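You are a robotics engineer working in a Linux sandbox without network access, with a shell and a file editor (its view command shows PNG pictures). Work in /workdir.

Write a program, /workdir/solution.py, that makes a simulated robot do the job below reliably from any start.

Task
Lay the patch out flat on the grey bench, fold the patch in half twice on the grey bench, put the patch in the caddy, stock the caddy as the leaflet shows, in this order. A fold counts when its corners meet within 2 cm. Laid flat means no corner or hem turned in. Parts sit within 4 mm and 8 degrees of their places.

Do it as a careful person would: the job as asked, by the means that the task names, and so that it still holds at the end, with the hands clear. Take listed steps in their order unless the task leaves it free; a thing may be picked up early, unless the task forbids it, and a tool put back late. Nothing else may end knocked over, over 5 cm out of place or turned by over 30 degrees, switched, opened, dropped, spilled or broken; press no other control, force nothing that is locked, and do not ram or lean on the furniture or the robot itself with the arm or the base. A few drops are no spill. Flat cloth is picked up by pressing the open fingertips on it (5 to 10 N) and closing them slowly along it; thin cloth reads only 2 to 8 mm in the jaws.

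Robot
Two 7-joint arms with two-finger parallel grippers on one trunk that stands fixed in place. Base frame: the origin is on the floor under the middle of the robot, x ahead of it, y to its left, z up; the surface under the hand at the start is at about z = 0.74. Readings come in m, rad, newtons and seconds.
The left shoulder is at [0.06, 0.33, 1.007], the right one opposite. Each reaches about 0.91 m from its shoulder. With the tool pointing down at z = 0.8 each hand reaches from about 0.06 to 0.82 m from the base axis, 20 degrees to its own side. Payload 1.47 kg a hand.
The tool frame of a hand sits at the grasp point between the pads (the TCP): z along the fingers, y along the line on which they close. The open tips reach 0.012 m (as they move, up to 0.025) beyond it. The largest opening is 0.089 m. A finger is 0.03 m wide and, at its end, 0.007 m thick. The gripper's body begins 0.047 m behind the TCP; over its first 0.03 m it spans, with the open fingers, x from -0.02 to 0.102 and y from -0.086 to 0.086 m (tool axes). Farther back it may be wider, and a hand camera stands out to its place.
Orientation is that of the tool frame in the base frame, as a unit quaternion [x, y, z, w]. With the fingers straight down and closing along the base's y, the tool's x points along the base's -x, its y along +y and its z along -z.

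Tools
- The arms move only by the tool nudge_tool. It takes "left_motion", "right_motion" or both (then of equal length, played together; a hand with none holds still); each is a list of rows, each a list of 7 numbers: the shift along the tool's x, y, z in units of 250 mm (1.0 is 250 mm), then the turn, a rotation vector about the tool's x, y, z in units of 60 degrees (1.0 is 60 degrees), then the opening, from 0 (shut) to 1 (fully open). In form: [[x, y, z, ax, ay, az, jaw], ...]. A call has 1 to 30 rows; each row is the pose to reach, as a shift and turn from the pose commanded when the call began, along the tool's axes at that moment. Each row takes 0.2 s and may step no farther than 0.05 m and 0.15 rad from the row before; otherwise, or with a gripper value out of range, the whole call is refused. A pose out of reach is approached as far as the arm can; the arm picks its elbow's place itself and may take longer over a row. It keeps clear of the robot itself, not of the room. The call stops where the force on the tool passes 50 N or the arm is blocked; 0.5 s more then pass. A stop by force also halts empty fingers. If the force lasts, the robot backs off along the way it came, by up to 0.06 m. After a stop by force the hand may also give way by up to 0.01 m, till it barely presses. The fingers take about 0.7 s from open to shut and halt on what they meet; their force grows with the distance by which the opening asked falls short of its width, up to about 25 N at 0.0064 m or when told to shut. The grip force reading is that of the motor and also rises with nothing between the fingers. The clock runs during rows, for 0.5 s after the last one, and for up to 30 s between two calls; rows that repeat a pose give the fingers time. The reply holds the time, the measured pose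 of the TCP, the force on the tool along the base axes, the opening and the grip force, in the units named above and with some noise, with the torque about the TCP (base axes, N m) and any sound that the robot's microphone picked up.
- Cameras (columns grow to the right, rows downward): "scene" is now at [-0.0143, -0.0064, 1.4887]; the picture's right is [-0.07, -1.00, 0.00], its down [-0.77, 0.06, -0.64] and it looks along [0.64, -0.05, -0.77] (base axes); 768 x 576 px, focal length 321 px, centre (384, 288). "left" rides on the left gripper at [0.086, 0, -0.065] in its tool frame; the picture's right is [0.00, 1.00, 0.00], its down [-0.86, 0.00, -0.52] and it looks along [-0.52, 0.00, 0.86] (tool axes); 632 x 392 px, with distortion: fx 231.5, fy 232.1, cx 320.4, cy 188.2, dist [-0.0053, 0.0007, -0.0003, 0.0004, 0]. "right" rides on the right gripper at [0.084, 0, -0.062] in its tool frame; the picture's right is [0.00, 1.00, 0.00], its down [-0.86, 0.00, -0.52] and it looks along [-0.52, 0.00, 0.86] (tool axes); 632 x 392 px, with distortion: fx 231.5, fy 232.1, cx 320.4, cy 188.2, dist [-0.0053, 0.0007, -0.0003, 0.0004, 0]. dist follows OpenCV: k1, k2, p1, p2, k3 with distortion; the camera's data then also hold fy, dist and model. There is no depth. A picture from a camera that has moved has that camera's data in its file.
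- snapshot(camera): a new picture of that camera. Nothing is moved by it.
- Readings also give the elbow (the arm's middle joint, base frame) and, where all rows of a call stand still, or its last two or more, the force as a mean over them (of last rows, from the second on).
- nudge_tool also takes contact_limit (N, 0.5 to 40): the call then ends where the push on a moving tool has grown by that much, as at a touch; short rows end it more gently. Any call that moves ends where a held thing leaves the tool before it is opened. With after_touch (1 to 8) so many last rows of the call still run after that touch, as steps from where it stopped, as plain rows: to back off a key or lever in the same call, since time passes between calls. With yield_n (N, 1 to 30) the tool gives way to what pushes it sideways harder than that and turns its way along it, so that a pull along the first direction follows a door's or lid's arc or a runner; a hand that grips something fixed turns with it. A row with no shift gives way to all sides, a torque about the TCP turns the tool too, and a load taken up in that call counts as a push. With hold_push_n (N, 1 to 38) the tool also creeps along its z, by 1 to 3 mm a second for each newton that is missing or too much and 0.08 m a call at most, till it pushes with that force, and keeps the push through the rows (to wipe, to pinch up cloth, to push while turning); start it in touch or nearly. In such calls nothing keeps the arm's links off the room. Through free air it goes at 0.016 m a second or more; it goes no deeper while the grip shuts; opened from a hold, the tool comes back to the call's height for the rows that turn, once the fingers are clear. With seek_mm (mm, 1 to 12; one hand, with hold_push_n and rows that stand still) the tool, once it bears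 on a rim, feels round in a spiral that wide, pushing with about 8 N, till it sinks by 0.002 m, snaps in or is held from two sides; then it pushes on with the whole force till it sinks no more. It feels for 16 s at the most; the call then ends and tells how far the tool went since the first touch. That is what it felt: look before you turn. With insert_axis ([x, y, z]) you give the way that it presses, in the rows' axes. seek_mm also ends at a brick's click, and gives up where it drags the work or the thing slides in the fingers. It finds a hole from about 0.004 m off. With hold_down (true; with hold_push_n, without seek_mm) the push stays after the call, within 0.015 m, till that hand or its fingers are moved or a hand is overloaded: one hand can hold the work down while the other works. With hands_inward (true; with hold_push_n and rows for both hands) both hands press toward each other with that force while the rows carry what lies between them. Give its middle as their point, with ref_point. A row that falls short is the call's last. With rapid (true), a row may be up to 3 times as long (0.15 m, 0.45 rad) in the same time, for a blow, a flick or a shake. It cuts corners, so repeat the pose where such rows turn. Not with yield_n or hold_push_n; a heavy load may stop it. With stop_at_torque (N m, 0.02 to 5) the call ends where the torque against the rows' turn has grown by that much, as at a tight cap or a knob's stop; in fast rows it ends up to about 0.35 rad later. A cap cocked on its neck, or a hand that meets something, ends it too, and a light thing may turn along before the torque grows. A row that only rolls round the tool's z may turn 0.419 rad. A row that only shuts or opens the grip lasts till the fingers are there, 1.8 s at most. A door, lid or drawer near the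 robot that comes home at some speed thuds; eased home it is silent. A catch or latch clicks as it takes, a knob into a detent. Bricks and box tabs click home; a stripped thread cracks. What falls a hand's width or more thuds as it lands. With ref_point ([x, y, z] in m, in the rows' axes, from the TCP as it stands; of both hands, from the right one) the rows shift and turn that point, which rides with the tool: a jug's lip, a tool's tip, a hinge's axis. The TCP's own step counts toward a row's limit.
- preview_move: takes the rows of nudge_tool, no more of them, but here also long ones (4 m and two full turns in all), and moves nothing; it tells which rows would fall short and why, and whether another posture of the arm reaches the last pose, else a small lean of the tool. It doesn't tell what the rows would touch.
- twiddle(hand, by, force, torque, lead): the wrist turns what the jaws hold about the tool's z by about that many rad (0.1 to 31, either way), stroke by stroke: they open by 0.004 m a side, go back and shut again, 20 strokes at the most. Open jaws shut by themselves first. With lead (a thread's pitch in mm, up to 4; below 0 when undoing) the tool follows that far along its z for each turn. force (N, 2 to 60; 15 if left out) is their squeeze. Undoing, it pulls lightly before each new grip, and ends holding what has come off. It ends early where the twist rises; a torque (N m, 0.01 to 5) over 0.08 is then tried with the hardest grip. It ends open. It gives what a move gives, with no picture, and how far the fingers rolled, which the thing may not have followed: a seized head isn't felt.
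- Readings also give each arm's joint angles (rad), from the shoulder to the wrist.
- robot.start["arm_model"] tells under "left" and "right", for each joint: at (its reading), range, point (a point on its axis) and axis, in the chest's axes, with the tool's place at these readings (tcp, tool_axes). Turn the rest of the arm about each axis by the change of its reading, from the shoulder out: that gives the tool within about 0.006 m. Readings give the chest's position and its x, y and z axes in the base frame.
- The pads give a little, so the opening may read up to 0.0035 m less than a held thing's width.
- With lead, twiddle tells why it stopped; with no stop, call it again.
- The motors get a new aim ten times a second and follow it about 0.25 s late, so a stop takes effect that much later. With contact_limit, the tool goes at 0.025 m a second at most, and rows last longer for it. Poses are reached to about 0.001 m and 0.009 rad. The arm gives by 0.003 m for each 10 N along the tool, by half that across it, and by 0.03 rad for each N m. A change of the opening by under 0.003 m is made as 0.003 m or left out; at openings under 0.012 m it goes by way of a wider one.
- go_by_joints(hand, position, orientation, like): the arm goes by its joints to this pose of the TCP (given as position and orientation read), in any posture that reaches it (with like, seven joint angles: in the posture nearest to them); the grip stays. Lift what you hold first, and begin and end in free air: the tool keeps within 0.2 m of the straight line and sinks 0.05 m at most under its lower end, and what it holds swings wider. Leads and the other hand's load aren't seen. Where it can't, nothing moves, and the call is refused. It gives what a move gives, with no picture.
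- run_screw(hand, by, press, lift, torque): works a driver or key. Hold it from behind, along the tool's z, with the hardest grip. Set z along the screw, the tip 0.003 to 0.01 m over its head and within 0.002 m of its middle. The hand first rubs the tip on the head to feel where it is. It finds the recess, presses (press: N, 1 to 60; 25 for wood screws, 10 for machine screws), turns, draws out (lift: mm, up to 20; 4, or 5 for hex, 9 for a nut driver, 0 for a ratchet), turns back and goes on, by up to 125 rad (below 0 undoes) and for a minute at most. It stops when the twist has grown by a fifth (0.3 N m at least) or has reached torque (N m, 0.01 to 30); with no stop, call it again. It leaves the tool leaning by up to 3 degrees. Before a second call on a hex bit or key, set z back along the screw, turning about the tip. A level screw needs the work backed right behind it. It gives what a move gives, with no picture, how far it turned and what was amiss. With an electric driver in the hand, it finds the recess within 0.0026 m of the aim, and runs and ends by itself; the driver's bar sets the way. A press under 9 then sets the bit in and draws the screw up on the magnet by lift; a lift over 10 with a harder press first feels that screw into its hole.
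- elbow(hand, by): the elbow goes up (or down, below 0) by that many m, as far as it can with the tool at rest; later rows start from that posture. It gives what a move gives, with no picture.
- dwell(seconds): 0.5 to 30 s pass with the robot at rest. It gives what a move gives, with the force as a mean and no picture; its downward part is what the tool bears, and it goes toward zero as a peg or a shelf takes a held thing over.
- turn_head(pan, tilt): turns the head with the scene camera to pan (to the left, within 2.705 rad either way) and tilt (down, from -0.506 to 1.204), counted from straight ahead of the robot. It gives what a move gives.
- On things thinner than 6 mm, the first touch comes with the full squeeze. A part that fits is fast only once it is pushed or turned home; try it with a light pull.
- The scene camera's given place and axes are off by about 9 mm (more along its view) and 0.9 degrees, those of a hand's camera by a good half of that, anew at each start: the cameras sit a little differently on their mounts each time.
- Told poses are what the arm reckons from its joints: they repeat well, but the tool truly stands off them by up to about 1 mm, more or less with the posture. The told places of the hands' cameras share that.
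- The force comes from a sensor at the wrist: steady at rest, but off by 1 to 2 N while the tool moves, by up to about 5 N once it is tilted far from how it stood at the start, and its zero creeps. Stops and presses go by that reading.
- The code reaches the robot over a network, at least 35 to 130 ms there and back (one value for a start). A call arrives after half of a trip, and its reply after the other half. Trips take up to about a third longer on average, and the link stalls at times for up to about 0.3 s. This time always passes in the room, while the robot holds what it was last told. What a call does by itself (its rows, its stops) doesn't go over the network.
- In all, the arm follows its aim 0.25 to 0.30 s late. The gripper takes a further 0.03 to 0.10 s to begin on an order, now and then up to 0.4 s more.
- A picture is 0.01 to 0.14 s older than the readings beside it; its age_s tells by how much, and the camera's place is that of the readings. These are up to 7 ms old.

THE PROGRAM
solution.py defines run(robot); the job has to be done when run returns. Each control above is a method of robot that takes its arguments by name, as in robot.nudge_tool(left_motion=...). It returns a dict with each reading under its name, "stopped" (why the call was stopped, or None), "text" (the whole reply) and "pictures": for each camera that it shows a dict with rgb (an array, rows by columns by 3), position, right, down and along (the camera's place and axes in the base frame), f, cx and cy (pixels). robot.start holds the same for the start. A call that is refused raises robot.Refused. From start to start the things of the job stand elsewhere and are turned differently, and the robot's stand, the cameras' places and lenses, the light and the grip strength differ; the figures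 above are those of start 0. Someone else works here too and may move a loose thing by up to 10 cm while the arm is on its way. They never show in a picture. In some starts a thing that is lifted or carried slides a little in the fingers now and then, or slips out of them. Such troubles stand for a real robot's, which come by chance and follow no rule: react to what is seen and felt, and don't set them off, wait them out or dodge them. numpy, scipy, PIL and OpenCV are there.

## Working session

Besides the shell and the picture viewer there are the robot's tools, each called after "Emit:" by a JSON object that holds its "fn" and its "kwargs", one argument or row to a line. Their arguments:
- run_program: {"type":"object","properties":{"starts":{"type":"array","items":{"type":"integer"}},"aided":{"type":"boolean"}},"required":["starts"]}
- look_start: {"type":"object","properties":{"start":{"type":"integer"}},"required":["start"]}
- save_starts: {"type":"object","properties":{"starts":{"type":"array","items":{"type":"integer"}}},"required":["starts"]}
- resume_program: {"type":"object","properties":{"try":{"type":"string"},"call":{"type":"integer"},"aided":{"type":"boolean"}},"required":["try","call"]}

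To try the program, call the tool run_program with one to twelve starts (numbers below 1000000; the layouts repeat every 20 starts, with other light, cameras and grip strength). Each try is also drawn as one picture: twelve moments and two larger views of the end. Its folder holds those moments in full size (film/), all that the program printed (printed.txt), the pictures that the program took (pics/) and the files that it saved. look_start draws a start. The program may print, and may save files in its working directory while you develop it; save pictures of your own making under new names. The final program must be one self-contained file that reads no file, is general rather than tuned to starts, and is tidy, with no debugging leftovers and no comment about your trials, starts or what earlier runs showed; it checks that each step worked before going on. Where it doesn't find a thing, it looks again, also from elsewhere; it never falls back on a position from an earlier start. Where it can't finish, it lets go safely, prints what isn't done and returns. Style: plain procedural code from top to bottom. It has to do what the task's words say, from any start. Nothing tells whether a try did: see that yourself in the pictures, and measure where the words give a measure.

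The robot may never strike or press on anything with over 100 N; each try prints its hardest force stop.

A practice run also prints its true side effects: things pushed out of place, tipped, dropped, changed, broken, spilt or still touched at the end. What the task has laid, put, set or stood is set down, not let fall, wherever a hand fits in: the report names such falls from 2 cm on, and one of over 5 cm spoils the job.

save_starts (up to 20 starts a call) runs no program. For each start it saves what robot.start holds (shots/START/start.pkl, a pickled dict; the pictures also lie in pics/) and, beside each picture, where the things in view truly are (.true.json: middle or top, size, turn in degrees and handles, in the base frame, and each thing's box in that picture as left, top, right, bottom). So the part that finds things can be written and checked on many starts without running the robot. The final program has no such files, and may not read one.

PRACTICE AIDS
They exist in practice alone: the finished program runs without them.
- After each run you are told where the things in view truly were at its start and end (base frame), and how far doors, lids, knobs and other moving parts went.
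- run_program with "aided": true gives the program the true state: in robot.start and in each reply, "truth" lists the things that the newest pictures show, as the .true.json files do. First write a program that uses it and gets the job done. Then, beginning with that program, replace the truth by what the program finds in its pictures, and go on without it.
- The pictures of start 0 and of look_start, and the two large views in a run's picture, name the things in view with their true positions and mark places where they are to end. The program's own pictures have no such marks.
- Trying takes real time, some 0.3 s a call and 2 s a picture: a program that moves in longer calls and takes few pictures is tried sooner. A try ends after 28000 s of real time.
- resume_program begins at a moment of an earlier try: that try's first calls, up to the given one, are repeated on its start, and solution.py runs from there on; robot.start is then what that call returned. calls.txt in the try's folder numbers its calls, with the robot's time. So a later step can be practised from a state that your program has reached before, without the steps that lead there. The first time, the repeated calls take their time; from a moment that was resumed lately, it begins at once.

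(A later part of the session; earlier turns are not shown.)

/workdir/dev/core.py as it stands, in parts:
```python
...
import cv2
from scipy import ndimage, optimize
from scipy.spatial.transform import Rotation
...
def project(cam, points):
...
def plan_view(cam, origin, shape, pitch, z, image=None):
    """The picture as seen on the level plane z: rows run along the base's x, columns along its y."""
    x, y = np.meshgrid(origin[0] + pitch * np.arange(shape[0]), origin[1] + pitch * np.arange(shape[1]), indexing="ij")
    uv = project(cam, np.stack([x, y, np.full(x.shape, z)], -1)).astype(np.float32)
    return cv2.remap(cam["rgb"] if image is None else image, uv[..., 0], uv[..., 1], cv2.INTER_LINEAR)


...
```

Emit:
{"fn": "run_program", "kwargs": {
  "starts": [20,23,46,51,77,93],
  "aided": true
}}

```text
start 20: the program ran to its end; ended at 74 s after 44 calls; force stops 0; side effects: none; picture: runs/007_start20/film.png
truly, at the start (base frame, m): patch middle [0.494, 0.177, 0.756], its own corners [[0.485, 0.185, 0.741], [0.413, 0.145, 0.766], [0.468, 0.237, 0.756], [0.613, 0.271, 0.742]], 25% lying open; grey bench top [0.675, -0.05, 0.74], turned -90.0 degrees; caddy top [0.493, -0.38, 0.746], turned -90.0 degrees; eyelet tin middle [0.5, -0.199, 0.76], turned 160.0 degrees; needle case middle [0.546, 0.004, 0.771], turned 176.0 degrees; twine spool middle [0.394, -0.042, 0.768], turned -51.0 degrees; beeswax block middle [0.393, 0.045, 0.761], turned 118.0 degrees; pole splint middle [0.388, -0.172, 0.773], turned -68.0 degrees; seam sealer bottle middle [0.526, -0.126, 0.775], turned -56.0 degrees; patch tape roll middle [0.643, -0.086, 0.755], turned -87.0 degrees; caddy middle [0.525, -0.38, 0.762], turned -90.0 degrees
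truly, at the end (base frame, m): patch middle [0.494, 0.177, 0.756], its own corners [[0.485, 0.185, 0.741], [0.413, 0.145, 0.766], [0.468, 0.237, 0.756], [0.613, 0.271, 0.742]], 25% lying open; grey bench top [0.675, -0.05, 0.74], turned -90.0 degrees; caddy top [0.493, -0.38, 0.746], turned -90.0 degrees; eyelet tin middle [0.5, -0.199, 0.76], turned 160.0 degrees; needle case middle [0.546, 0.004, 0.771], turned 176.0 degrees; twine spool middle [0.394, -0.042, 0.768], turned -51.0 degrees; beeswax block middle [0.393, 0.045, 0.761], turned 118.0 degrees; pole splint middle [0.388, -0.172, 0.773], turned -68.0 degrees; seam sealer bottle middle [0.526, -0.126, 0.775], turned -56.0 degrees; patch tape roll middle [0.643, -0.086, 0.755], turned -87.0 degrees; caddy middle [0.525, -0.38, 0.762], turned -90.0 degrees

start 23: the program ran to its end; ended at 74 s after 44 calls; force stops 0; side effects: none; picture: runs/007_start23/film.png
truly, at the start (base frame, m): patch middle [0.492, 0.155, 0.759], its own corners [[0.479, 0.151, 0.741], [0.395, 0.117, 0.764], [0.461, 0.209, 0.764], [0.607, 0.175, 0.751]], 24% lying open; grey bench top [0.675, -0.15, 0.74], turned -90.0 degrees; caddy top [0.493, -0.48, 0.746], turned -90.0 degrees; eyelet tin middle [0.601, -0.311, 0.76], turned 18.0 degrees; needle case middle [0.576, -0.252, 0.771], turned -139.0 degrees; twine spool middle [0.338, -0.366, 0.768], turned -49.0 degrees; beeswax block middle [0.352, -0.268, 0.761], turned 2.0 degrees; pole splint middle [0.417, -0.242, 0.773], turned -124.0 degrees; seam sealer bottle middle [0.605, -0.166, 0.775], turned -92.0 degrees; patch tape roll middle [0.506, -0.232, 0.755], turned -34.0 degrees; caddy middle [0.525, -0.48, 0.762], turned -90.0 degrees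; leaflet middle [0.836, -0.435, 0.873], turned -103.0 degrees
truly, at the end (base frame, m): patch middle [0.492, 0.155, 0.759], its own corners [[0.479, 0.151, 0.741], [0.395, 0.117, 0.764], [0.461, 0.209, 0.764], [0.607, 0.175, 0.751]], 24% lying open; grey bench top [0.675, -0.15, 0.74], turned -90.0 degrees; caddy top [0.493, -0.48, 0.746], turned -90.0 degrees; eyelet tin middle [0.601, -0.311, 0.76], turned 18.0 degrees; needle case middle [0.576, -0.252, 0.771], turned -139.0 degrees; twine spool middle [0.338, -0.366, 0.768], turned -49.0 degrees; beeswax block middle [0.352, -0.268, 0.761], turned 2.0 degrees; pole splint middle [0.417, -0.242, 0.773], turned -124.0 degrees; seam sealer bottle middle [0.605, -0.166, 0.775], turned -92.0 degrees; patch tape roll middle [0.506, -0.232, 0.755], turned -34.0 degrees; caddy middle [0.525, -0.48, 0.762], turned -90.0 degrees; leaflet middle [0.836, -0.435, 0.873], turned -103.0 degrees

start 46: the program ran to its end; ended at 77 s after 44 calls; force stops 0; side effects: none; picture: runs/007_start46/film.png
truly, at the start (base frame, m): patch middle [0.402, 0.377, 0.758], its own corners [[0.411, 0.371, 0.741], [0.358, 0.282, 0.761], [0.35, 0.399, 0.791], [0.475, 0.485, 0.741]], 24% lying open; grey bench top [0.575, 0.05, 0.74], turned -90.0 degrees; caddy top [0.393, -0.28, 0.746], turned -90.0 degrees; eyelet tin middle [0.24, -0.136, 0.76], turned 0.0 degrees; needle case middle [0.37, -0.034, 0.771], turned 168.0 degrees; twine spool middle [0.42, -0.054, 0.768], turned -62.0 degrees; beeswax block middle [0.535, -0.014, 0.761], turned -37.0 degrees; pole splint middle [0.313, -0.109, 0.773], turned -93.0 degrees; seam sealer bottle middle [0.26, -0.08, 0.775], turned 42.0 degrees; patch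 tape roll middle [0.352, 0.079, 0.755], turned 28.0 degrees; caddy middle [0.425, -0.28, 0.762], turned -90.0 degrees
truly, at the end (base frame, m): patch middle [0.402, 0.377, 0.758], its own corners [[0.411, 0.371, 0.741], [0.358, 0.282, 0.761], [0.35, 0.399, 0.791], [0.475, 0.485, 0.741]], 24% lying open; grey bench top [0.575, 0.05, 0.74], turned -90.0 degrees; caddy top [0.393, -0.28, 0.746], turned -90.0 degrees; eyelet tin middle [0.24, -0.136, 0.76], turned 0.0 degrees; needle case middle [0.37, -0.034, 0.771], turned 168.0 degrees; twine spool middle [0.42, -0.054, 0.768], turned -62.0 degrees; beeswax block middle [0.535, -0.014, 0.761], turned -37.0 degrees; pole splint middle [0.313, -0.109, 0.773], turned -93.0 degrees; seam sealer bottle middle [0.26, -0.08, 0.775], turned 42.0 degrees; patch tape roll middle [0.352, 0.079, 0.755], turned 28.0 degrees; caddy middle [0.425, -0.28, 0.762], turned -90.0 degrees; leaflet middle [0.796, -0.137, 0.873], turned -84.0 degrees

start 51: the program ran to its end; ended at 75 s after 44 calls; force stops 0; side effects: none; picture: runs/007_start51/film.png
truly, at the start (base frame, m): patch middle [0.444, 0.194, 0.76], its own corners [[0.441, 0.196, 0.741], [0.364, 0.146, 0.755], [0.396, 0.167, 0.787], [0.564, 0.295, 0.741]], 24% lying open; grey bench top [0.575, -0.15, 0.74], turned -90.0 degrees; caddy top [0.393, -0.48, 0.746], turned -90.0 degrees; eyelet tin middle [0.277, -0.131, 0.76], turned 49.0 degrees; needle case middle [0.423, -0.077, 0.771], turned 100.0 degrees; twine spool middle [0.448, -0.17, 0.768], turned 146.0 degrees; beeswax block middle [0.414, -0.227, 0.761], turned 179.0 degrees; pole splint middle [0.356, -0.301, 0.773], turned -98.0 degrees; seam sealer bottle middle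 [0.54, -0.203, 0.775], turned 168.0 degrees; patch tape roll middle [0.436, -0.296, 0.755], turned 93.0 degrees; caddy middle [0.425, -0.48, 0.762], turned -90.0 degrees; leaflet middle [0.728, -0.293, 0.873], turned -101.0 degrees
truly, at the end (base frame, m): patch middle [0.444, 0.194, 0.76], its own corners [[0.441, 0.196, 0.741], [0.364, 0.146, 0.755], [0.396, 0.167, 0.787], [0.564, 0.295, 0.741]], 24% lying open; grey bench top [0.575, -0.15, 0.74], turned -90.0 degrees; caddy top [0.393, -0.48, 0.746], turned -90.0 degrees; eyelet tin middle [0.277, -0.131, 0.76], turned 49.0 degrees; needle case middle [0.423, -0.077, 0.771], turned 100.0 degrees; twine spool middle [0.448, -0.17, 0.768], turned 146.0 degrees; beeswax block middle [0.414, -0.227, 0.761], turned 179.0 degrees; pole splint middle [0.356, -0.301, 0.773], turned -98.0 degrees; seam sealer bottle middle [0.54, -0.203, 0.775], turned 168.0 degrees; patch tape roll middle [0.436, -0.296, 0.755], turned 93.0 degrees; caddy middle [0.425, -0.48, 0.762], turned -90.0 degrees; leaflet middle [0.728, -0.293, 0.873], turned -101.0 degrees

start 77: the program ran to its end; ended at 74 s after 44 calls; force stops 0; side effects: none; picture: runs/007_start77/film.png
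truly, at the start (base frame, m): patch middle [0.392, 0.157, 0.759], its own corners [[0.391, 0.142, 0.741], [0.352, 0.071, 0.767], [0.338, 0.173, 0.792], [0.431, 0.306, 0.741]], 24% lying open; grey bench top [0.575, -0.15, 0.74], turned -90.0 degrees; caddy top [0.393, -0.48, 0.746], turned -90.0 degrees; eyelet tin middle [0.405, -0.257, 0.76], turned -13.0 degrees; needle case middle [0.47, -0.227, 0.771], turned 173.0 degrees; twine spool middle [0.283, -0.177, 0.768], turned 17.0 degrees; beeswax block middle [0.371, -0.127, 0.761], turned 126.0 degrees; pole splint middle [0.346, -0.301, 0.773], turned -128.0 degrees; seam sealer bottle middle [0.513, -0.171, 0.775], turned 88.0 degrees; patch tape roll middle [0.323, -0.24, 0.755], turned -37.0 degrees; caddy middle [0.425, -0.48, 0.762], turned -90.0 degrees; leaflet middle [0.737, -0.361, 0.873], turned -88.0 degrees
truly, at the end (base frame, m): patch middle [0.392, 0.157, 0.759], its own corners [[0.391, 0.142, 0.741], [0.352, 0.071, 0.767], [0.338, 0.173, 0.792], [0.431, 0.306, 0.741]], 24% lying open; grey bench top [0.575, -0.15, 0.74], turned -90.0 degrees; caddy top [0.393, -0.48, 0.746], turned -90.0 degrees; eyelet tin middle [0.405, -0.257, 0.76], turned -13.0 degrees; needle case middle [0.47, -0.227, 0.771], turned 173.0 degrees; twine spool middle [0.283, -0.177, 0.768], turned 17.0 degrees; beeswax block middle [0.371, -0.127, 0.761], turned 126.0 degrees; pole splint middle [0.346, -0.301, 0.773], turned -128.0 degrees; seam sealer bottle middle [0.513, -0.171, 0.775], turned 88.0 degrees; patch tape roll middle [0.323, -0.24, 0.755], turned -37.0 degrees; caddy middle [0.425, -0.48, 0.762], turned -90.0 degrees; leaflet middle [0.737, -0.361, 0.873], turned -88.0 degrees

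start 93: the program ran to its end; ended at 75 s after 44 calls; force stops 0; side effects: none; picture: runs/007_start93/film.png
truly, at the start (base frame, m): patch middle [0.399, 0.217, 0.761], its own corners [[0.392, 0.223, 0.741], [0.305, 0.184, 0.765], [0.371, 0.26, 0.779], [0.515, 0.256, 0.741]], 24% lying open; grey bench top [0.575, 0.0, 0.74], turned -90.0 degrees; caddy top [0.393, -0.33, 0.746], turned -90.0 degrees; eyelet tin middle [0.494, -0.09, 0.76], turned -5.0 degrees; needle case middle [0.244, -0.222, 0.771], turned -126.0 degrees; twine spool middle [0.429, -0.045, 0.768], turned 169.0 degrees; beeswax block middle [0.52, 0.0, 0.761], turned -120.0 degrees; pole splint middle [0.408, -0.095, 0.773], turned -65.0 degrees; seam sealer bottle middle [0.473, 0.089, 0.775], turned 14.0 degrees; patch tape roll middle [0.271, -0.009, 0.755], turned 24.0 degrees; caddy middle [0.425, -0.33, 0.762], turned -90.0 degrees; leaflet middle [0.754, -0.186, 0.873], turned -96.0 degrees
truly, at the end (base frame, m): patch middle [0.399, 0.217, 0.761], its own corners [[0.392, 0.223, 0.741], [0.305, 0.184, 0.765], [0.371, 0.26, 0.779], [0.515, 0.256, 0.741]], 24% lying open; grey bench top [0.575, 0.0, 0.74], turned -90.0 degrees; caddy top [0.393, -0.33, 0.746], turned -90.0 degrees; eyelet tin middle [0.494, -0.09, 0.76], turned -5.0 degrees; needle case middle [0.244, -0.222, 0.771], turned -126.0 degrees; twine spool middle [0.429, -0.045, 0.768], turned 169.0 degrees; beeswax block middle [0.52, 0.0, 0.761], turned -120.0 degrees; pole splint middle [0.408, -0.095, 0.773], turned -65.0 degrees; seam sealer bottle middle [0.473, 0.089, 0.775], turned 14.0 degrees; patch tape roll middle [0.271, -0.009, 0.755], turned 24.0 degrees; caddy middle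 [0.425, -0.33, 0.762], turned -90.0 degrees; leaflet middle [0.754, -0.186, 0.873], turned -96.0 degrees
```

```bash
cd /workdir; grep -h reach runs/007*/log.txt | cut -c1-250; python3 dev/km.py /tmp/a.png 4 0.75 runs/007_start46/k*{cal,rack,parts}*.pkl
```

```text
(no output)
```

View /tmp/a.png

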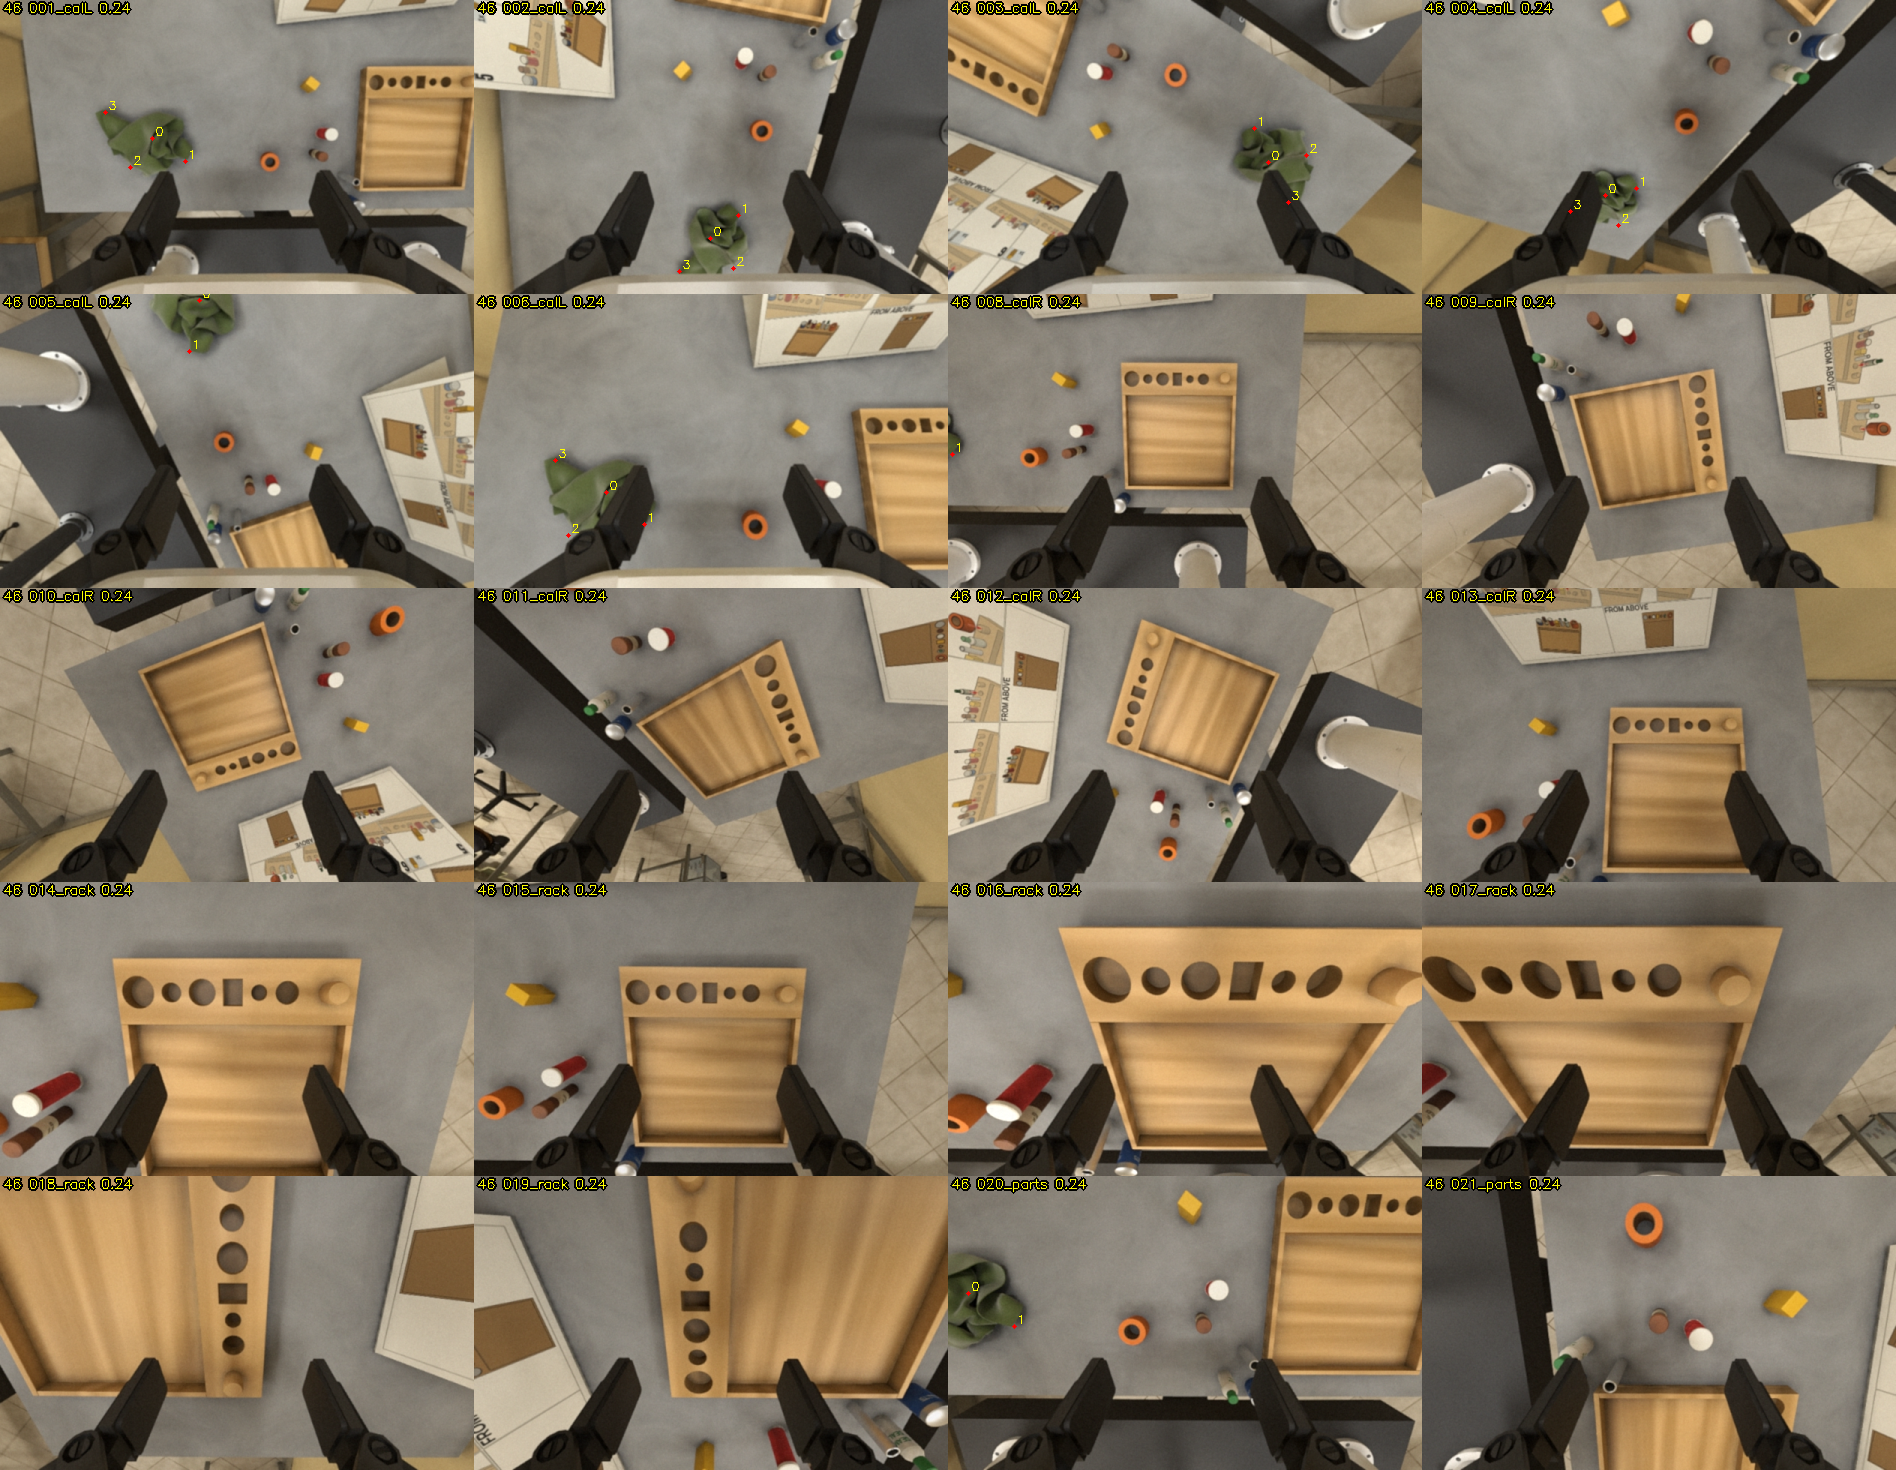

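```bash
cd /workdir; cat > dev/calib.py <<'EOF'


def rays(cam, uv):
    """Unit rays through pixels, in the camera's own axes (right, down, along)."""
    matrix = np.array([[cam["f"], 0, cam["cx"]], [0, cam.get("fy", cam["f"]), cam["cy"]], [0, 0, 1.0]])
    xy = cv2.undistortPoints(np.asarray(uv, float).reshape(-1, 1, 2), matrix, np.asarray(cam.get("dist", np.zeros(5)), float))
    v = np.column_stack([xy.reshape(-1, 2), np.ones(len(xy))])
    return v / np.linalg.norm(v, axis=1, keepdims=True)


def axes(cam):
    return np.array([cam["right"], cam["down"], cam["along"]])


def remounted(cam, error):
    """The camera's data with the error of its mount (shift and turn, in its own axes) taken out."""
    right, down, along = Rotation.from_rotvec(error[3:]).as_matrix().T @ axes(cam)
    return dict(cam, position=cam["position"] + error[:3] @ axes(cam), right=right, down=down, along=along)


def mount_error(cams):
    """Finds how a hand camera sits off its told mount: rays to one feature from two views must meet."""
    sift, found = cv2.SIFT_create(1500, contrastThreshold=0.015, enable_precise_upscale=True), []
    for cam in cams:
        grey = cv2.cvtColor(cam["rgb"], cv2.COLOR_RGB2GRAY)
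        points, looks = sift.detectAndCompute(grey, None)
        keep = [k for k, p in enumerate(points) if p.size < 14]
        found.append((rays(cam, [points[k].pt for k in keep]), np.sqrt(looks[keep] / looks[keep].sum(1, keepdims=True))))
    pairs = []
    for i in range(len(cams)):
        for j in range(i):
            for a, b in cv2.BFMatcher().knnMatch(found[i][1], found[j][1], k=2):
                if a.distance < 0.8 * b.distance:
                    pairs.append([i, j, *found[i][0][a.queryIdx], *found[j][0][a.trainIdx]])
    pairs = np.array(pairs)

    def misses(error, pairs):
        views = [remounted(cam, error) for cam in cams]
        i, j = pairs[:, 0].astype(int), pairs[:, 1].astype(int)
        frames, places = np.array([axes(v) for v in views]), np.array([v["position"] for v in views])
        a, b = np.einsum("nk,nkl->nl", pairs[:, 2:5], frames[i]), np.einsum("nk,nkl->nl", pairs[:, 5:], frames[j])
        base, normal = places[j] - places[i], np.cross(a, b)
        spread = np.hypot(np.linalg.norm(np.cross(base, a), axis=1), np.linalg.norm(np.cross(base, b), axis=1))
        depth = np.sum(np.cross(base, b) * normal, 1) / np.maximum(np.sum(normal * normal, 1), 1e-9)
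        return cams[0]["f"] * np.sum(base * normal, 1) / spread, depth

    error, prior = np.zeros(6), np.array([0.005] * 3 + [0.01] * 3)
    for gate, scale in ((14.0, 2.0), (3.0, 0.6), (1.2, 0.3)):
        miss, depth = misses(error, pairs)
        good = pairs[(np.abs(miss) < gate) & (depth > 0.15) & (depth < 2.5)]
        error = optimize.least_squares(lambda e: np.r_[misses(e, good)[0], 0.1 * e / prior], error,
                                       x_scale=prior, loss="cauchy", f_scale=scale).x
    return error, len(good), np.std(misses(error, good)[0])
EOF
cat > dev/t_cal.py <<'EOF'
import glob,pickle,time
exec(open('dev/core.py').read()+open('dev/calib.py').read())
np.set_printoptions(precision=2,suppress=True)
def white_top(cam,t):
    c=np.array([*t['centre'][:2],t['foot_top_z'][1]]);uv=project(cam,c)
    if not(30<uv[0]<600 and 20<uv[1]<215): return None
    v=plan_view(cam,c[:2]-0.025,(101,101),0.0005,c[2]).astype(float).min(2)
    m=v>(np.percentile(v,95)+np.percentile(v,50))/2
    lab,n=ndimage.label(m);k=np.argmax(np.bincount(lab.ravel())[1:])+1
    return (np.argwhere(lab==k).mean(0)-50)*0.5
out={}
for d in sorted(glob.glob('runs/007*')):
    for h in 'LR':
        D=[pickle.load(open(f,'rb')) for f in sorted(glob.glob(d+'/k*cal%s.pkl'%h))]
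        cams=[x['cam'] for x in D];t=time.time()
        e,n,s=mount_error(cams); out[d,h]=e
        print(d,h,e*1000,n,round(s,2),'%.1fs'%(time.time()-t))
        for sub in ([0,1,2,4],[1,2,3,5]):
            e2,n,s=mount_error([cams[k] for k in sub]);print('     sub',(e2-e)*1000,n)
        sp=[t for x in D for t in x['truth'] if t['name']=='twine spool'][0]
        print('   spool',*[w for w in [white_top(remounted(c,e),sp) for c in cams] if w is not None])
pickle.dump(out,open('dev/cal007.pkl','wb'))
EOF
python3 dev/t_cal.py
```

```text
runs/007_start20 L [ 3.59  4.26  2.3   3.24 -6.4  -1.17] 466 0.43 0.4s
     sub [ 0.31 -1.08  1.98 -0.93 -1.45  7.91] 232
     sub [ 0.28 -0.01  0.66 -0.26 -0.47  7.42] 118
   spool [ 0.62 -0.55] [ 0.52 -0.55] [ 0.4  -0.24] [ 0.25 -0.62]
runs/007_start20 R [  4.71  -0.76  -4.64 -11.24  -1.41   6.71] 796 0.39 0.3s
     sub [-0.01  0.12 -1.79 -0.1   0.31 -2.02] 414
     sub [-0.03  0.28  0.45  1.05  0.25 -0.68] 232
   spool [-0.22 -0.3 ] [-0.31 -0.3 ] [-0.44 -0.57] [-0.34 -0.68]
runs/007_start23 L [ 1.26  4.45  3.87 -0.32  4.25  2.88] 444 0.39 0.3s
     sub [-0.02  0.51 -2.11  0.18  0.11 -0.25] 212
     sub [ 0.21 -0.14  0.9  -1.7  -0.53  0.42] 109
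   spool
runs/007_start23 R [ 3.82 -3.05 -2.16  4.46  4.08 -5.95] 686 0.38 0.4s
     sub [ 0.61  0.5  -1.86 -0.6  -2.16 10.29] 327
     sub [-0.49  0.22 -0.21  0.45  0.88 -1.13] 254
   spool [-0.4  -0.18] [-0.63 -0.19]
runs/007_start46 L [-1.74  4.12 -3.14 -0.6  -0.74 13.66] 741 0.38 0.4s
     sub [ -1.1    2.39  -8.71   0.57   3.43 -11.36] 380
     sub [ 0.55 -0.26  0.78 -0.92 -0.76 12.82] 282
   spool [-0.6   3.46] [-0.9  1.7] [-1.71  2.75] [-1.07  1.95]
runs/007_start46 R [ 4.31 -1.11  0.72  1.29 -2.32 -3.82] 1155 0.37 0.5s
     sub [-0.15 -0.74  1.1  -0.7   0.84 -5.29] 596
     sub [-0.18  0.39  0.12  1.    0.36 -2.55] 391
   spool [-0.02  0.53] [-0.01 -0.01] [-0.09  0.18] [ 0.45 -0.12]
runs/007_start51 L [ 0.72  0.78 -3.36 -8.24 -7.6  -4.17] 497 0.37 0.3s
     sub [-0.78  1.04 -2.57  0.83  2.66 -9.41] 232
     sub [ -1.55   0.21   1.67  -0.72   2.61 -14.22] 123
   spool [-1.29  0.1 ] [-1.59 -0.43]
runs/007_start51 R [-1.14 -2.64 -9.8   1.08  3.9  -1.83] 1838 0.3 0.5s
     sub [ 0.48  0.87 -6.82 -0.67 -1.57 10.54] 770
     sub [ 0.   -0.    0.18  0.02  0.04  0.78] 719
   spool [-0.56  1.36] [-0.63  0.99] [-0.7   1.11] [-0.78  1.16]
runs/007_start77 L [ 3.33  2.4   2.79 -0.13 -4.6   1.2 ] 370 0.46 0.4s
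     sub [ 0.62 -0.87  4.43  0.02 -0.77 -1.09] 169
     sub [-0.95  0.64  4.09 -1.03  1.42  0.15] 74
   spool
runs/007_start77 R [ 2.84 -2.73  1.92  5.34  2.04  0.62] 1581 0.31 0.4s
     sub [ 0.67  0.53  0.7   0.01 -2.08  6.  ] 663
     sub [-0.37  0.22 -2.2   0.94  0.24 -2.43] 726
   spool [-0.73  0.76] [-0.68  1.1 ] [-2.29  0.29]
runs/007_start93 L [ 2.36 -0.79  0.39  4.78  7.03  3.9 ] 727 0.38 0.4s
     sub [-0.75  1.86 -5.23  1.53  2.49 -9.03] 342
     sub [ -2.38   1.3    2.48   1.94   3.53 -22.96] 257
   spool [-0.51  2.53] [-0.95  1.05] [-2.97  2.67] [-1.62  0.24]
runs/007_start93 R [ 1.79 -1.26 -1.85 -1.6   3.16 -6.88] 1329 0.34 0.4s
     sub [ 1.03  1.75 -6.36 -0.16 -3.6  17.02] 608
     sub [-0.11 -0.24 -0.34 -0.17  0.37 -0.22] 475
   spool [0.15 0.28] [-0.02  0.36] [-0.15  0.2 ] [-0.18  0.21]
```

```bash
cd /workdir; python3 - <<'EOF'
s=open('dev/calib.py').read()
i=s.index('def mount_error')
s=s[:i]+'''def meeting_points(places, directions, track, count):
    """For each track, the point nearest to all of its rays."""
    across = np.eye(3) - directions[:, :, None] * directions[:, None, :]
    lhs, rhs = np.tile(1e-9 * np.eye(3), (count, 1, 1)), np.zeros((count, 3))
    np.add.at(lhs, track, across)
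    np.add.at(rhs, track, np.einsum("nij,nj->ni", across, places))
    return np.linalg.solve(lhs, rhs[..., None])[..., 0]


def mount_error(cams):
    """Finds how a hand camera sits off its told mount: the rays to a feature from all views must meet."""
    sift, view, ray, looks = cv2.SIFT_create(1500, contrastThreshold=0.012, enable_precise_upscale=True), [], [], []
    for k, cam in enumerate(cams):
        points, look = sift.detectAndCompute(cv2.cvtColor(cam["rgb"], cv2.COLOR_RGB2GRAY), None)
        small = [n for n, p in enumerate(points) if p.size < 10]
        view += [k] * len(small)
        ray.append(rays(cam, [points[n].pt for n in small]))
        looks.append(np.sqrt(look[small] / look[small].sum(1, keepdims=True)))
    view, ray, first = np.array(view), np.vstack(ray), np.cumsum([0] + [len(look) for look in looks])
    pairs = np.array([(first[i] + a.queryIdx, first[j] + a.trainIdx) for i in range(len(cams)) for j in range(i)
                      for a, b in cv2.BFMatcher().knnMatch(looks[i], looks[j], k=2) if a.distance < 0.82 * b.distance])

    def misses(error, seen, track):
        views = [remounted(cam, error) for cam in cams]
        places = np.array([v["position"] for v in views])[view[seen]]
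        directions = np.einsum("nk,nkl->nl", ray[seen], np.array([axes(v) for v in views])[view[seen]])
        reach = meeting_points(places, directions, track, track.max() + 1)[track] - places
        depth = np.maximum(np.sum(reach * directions, 1), 1e-3)
        return cams[0]["f"] * (reach / depth[:, None] - directions), depth

    def worst(error, seen, track):
        miss, depth = misses(error, seen, track)
        size = np.where((depth > 0.12) & (depth < 2.5), np.linalg.norm(miss, axis=1), np.inf)
        return ndimage.maximum(size, track, track)

    error, prior = np.zeros(6), np.array([0.005] * 3 + [0.008] * 3)
    for gate, scale in ((8.0, 1.0), (2.0, 0.4), (0.9, 0.2), (0.7, 0.2)):
        good = pairs[worst(error, pairs.ravel(), np.arange(pairs.size) // 2)[::2] < gate]
        graph = sparse.coo_matrix((np.ones(len(good)), good.T), (len(view), len(view)))
        seen = np.unique(good)
        track = np.unique(sparse.csgraph.connected_components(graph, directed=False)[1][seen], return_inverse=True)[1]
        fits = worst(error, seen, track) < 2 * gate
        seen, track = seen[fits], np.unique(track[fits], return_inverse=True)[1]
        fit = optimize.least_squares(lambda e: np.r_[misses(e, seen, track)[0].ravel(), 0.1 * e / prior], error,
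                                     x_scale=prior, loss="cauchy", f_scale=scale, max_nfev=30)
        error = fit.x
    return error, len(seen), 1000*0.25*np.sqrt(np.diag(np.linalg.inv(fit.jac.T@fit.jac)))
'''
open('dev/calib.py','w').write(s)
s=open('dev/core.py').read().replace("from scipy import ndimage, optimize","from scipy import ndimage, optimize, sparse")
open('dev/core.py','w').write(s)
s=open('dev/t_cal.py').read().replace("round(s,2)","s").replace("for sub in ([0,1,2,4],[1,2,3,5]):","for sub in ():")
s=s.replace("        sp=[","""        if h=='R':
            D2=[pickle.load(open(f,'rb')) for f in sorted(glob.glob(d+'/k*rack.pkl')+glob.glob(d+'/k*parts.pkl'))]
            cams+=[x['cam'] for x in D2]; e2,n,s=mount_error(cams); print('    all',e2*1000,n,s); e=out[d,h]=e2
        sp=[""")
open('dev/t_cal.py','w').write(s)
EOF
python3 dev/t_cal.py
```

```text
runs/007_start20 L [ 3.9   3.35  2.19  1.55 -6.92 -0.01] 532 [0.2  0.3  0.49 0.58 0.41 1.09] 0.5s
   spool [ 0.65 -0.66] [ 0.33 -0.78] [-0.22 -0.11] [ 0.22 -1.03]
runs/007_start20 R [  4.62  -0.66  -4.54 -11.11  -1.39   7.25] 892 [0.12 0.2  0.39 0.34 0.21 0.7 ] 0.5s
    all [  4.48  -0.48  -5.12 -10.76  -1.04   5.76] 1495 [0.09 0.13 0.26 0.25 0.15 0.4 ]
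   spool [-0.55  0.04] [-0.71 -0.14] [-0.68 -0.44] [-0.76 -0.47] [-0.67 -0.39]
runs/007_start23 L [ 1.55  3.93  3.71 -1.6   3.88  3.14] 510 [0.16 0.28 0.45 0.5  0.3  0.97] 0.4s
   spool
runs/007_start23 R [ 3.78 -3.25 -2.68  3.91  4.07 -5.34] 651 [0.17 0.2  0.38 0.37 0.33 0.8 ] 0.4s
    all [ 2.97 -3.4  -2.65  3.28  5.42 -8.34] 1201 [0.07 0.11 0.23 0.22 0.16 0.31]
   spool [-0.31 -0.96] [-0.08 -0.33]
runs/007_start46 L [-1.93  4.33 -4.25 -0.65 -0.18 11.73] 862 [0.18 0.17 0.35 0.4  0.38 0.94] 0.4s
   spool [-0.39  2.85] [-0.73  1.34] [-1.18  2.11] [-0.65  1.58]
runs/007_start46 R [ 4.57 -1.27  0.54  0.99 -2.92 -2.6 ] 1123 [0.13 0.16 0.3  0.31 0.28 0.75] 0.5s
    all [ 4.41 -1.22  0.52  1.02 -2.6  -3.52] 1514 [0.08 0.11 0.2  0.25 0.18 0.41]
   spool [0.08 0.69] [0.04 0.16] [-0.05  0.32] [0.56 0.02] [-0.24 -0.08]
runs/007_start51 L [ 0.74  0.74 -2.31 -8.29 -7.57 -4.82] 662 [0.14 0.29 0.46 0.53 0.33 1.26] 0.4s
   spool [-1.18  0.98] [-1.41  0.59]
runs/007_start51 R [-1.22 -2.73 -9.94  1.14  4.05 -0.51] 1732 [0.12 0.12 0.22 0.27 0.26 0.5 ] 0.6s
    all [-1.34 -2.75 -9.87  1.12  4.36 -1.69] 2320 [0.06 0.09 0.15 0.2  0.15 0.3 ]
   spool [-0.41  1.38] [-0.63  1.14] [-0.83  1.14] [-0.76  1.31] [-0.46  0.89] [-0.43  1.1 ]
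runs/007_start77 L [ 3.1   2.19  2.81 -0.57 -3.83  1.56] 533 [0.17 0.33 0.54 0.54 0.34 1.35] 0.4s
   spool
runs/007_start77 R [ 2.68 -2.54  2.38  5.36  2.23 -0.36] 1373 [0.13 0.12 0.22 0.25 0.29 0.52] 0.4s
    all [ 2.2  -2.72  1.98  5.08  3.32 -2.8 ] 1823 [0.08 0.09 0.16 0.2  0.18 0.32]
   spool [-1.11  0.09] [-0.94  0.25] [-2.77 -0.21] [-0.43 -0.27]
runs/007_start93 L [ 2.06 -0.86  1.06  4.61  7.46  4.32] 913 [0.19 0.17 0.29 0.37 0.4  1.07] 0.4s
   spool [-0.6   2.94] [-0.83  1.36] [-2.95  3.01] [-1.58  0.66]
runs/007_start93 R [ 1.69 -1.3  -1.84 -1.77  3.29 -6.55] 1240 [0.1  0.13 0.26 0.29 0.21 0.6 ] 0.5s
    all [ 1.61 -1.32 -1.73 -1.87  3.42 -7.04] 1751 [0.07 0.09 0.16 0.22 0.15 0.33]
   spool [0.05 0.25] [-0.17  0.25] [-0.18  0.05] [-0.28  0.17] [ 0.15 -0.02] [0.19 0.08]
```

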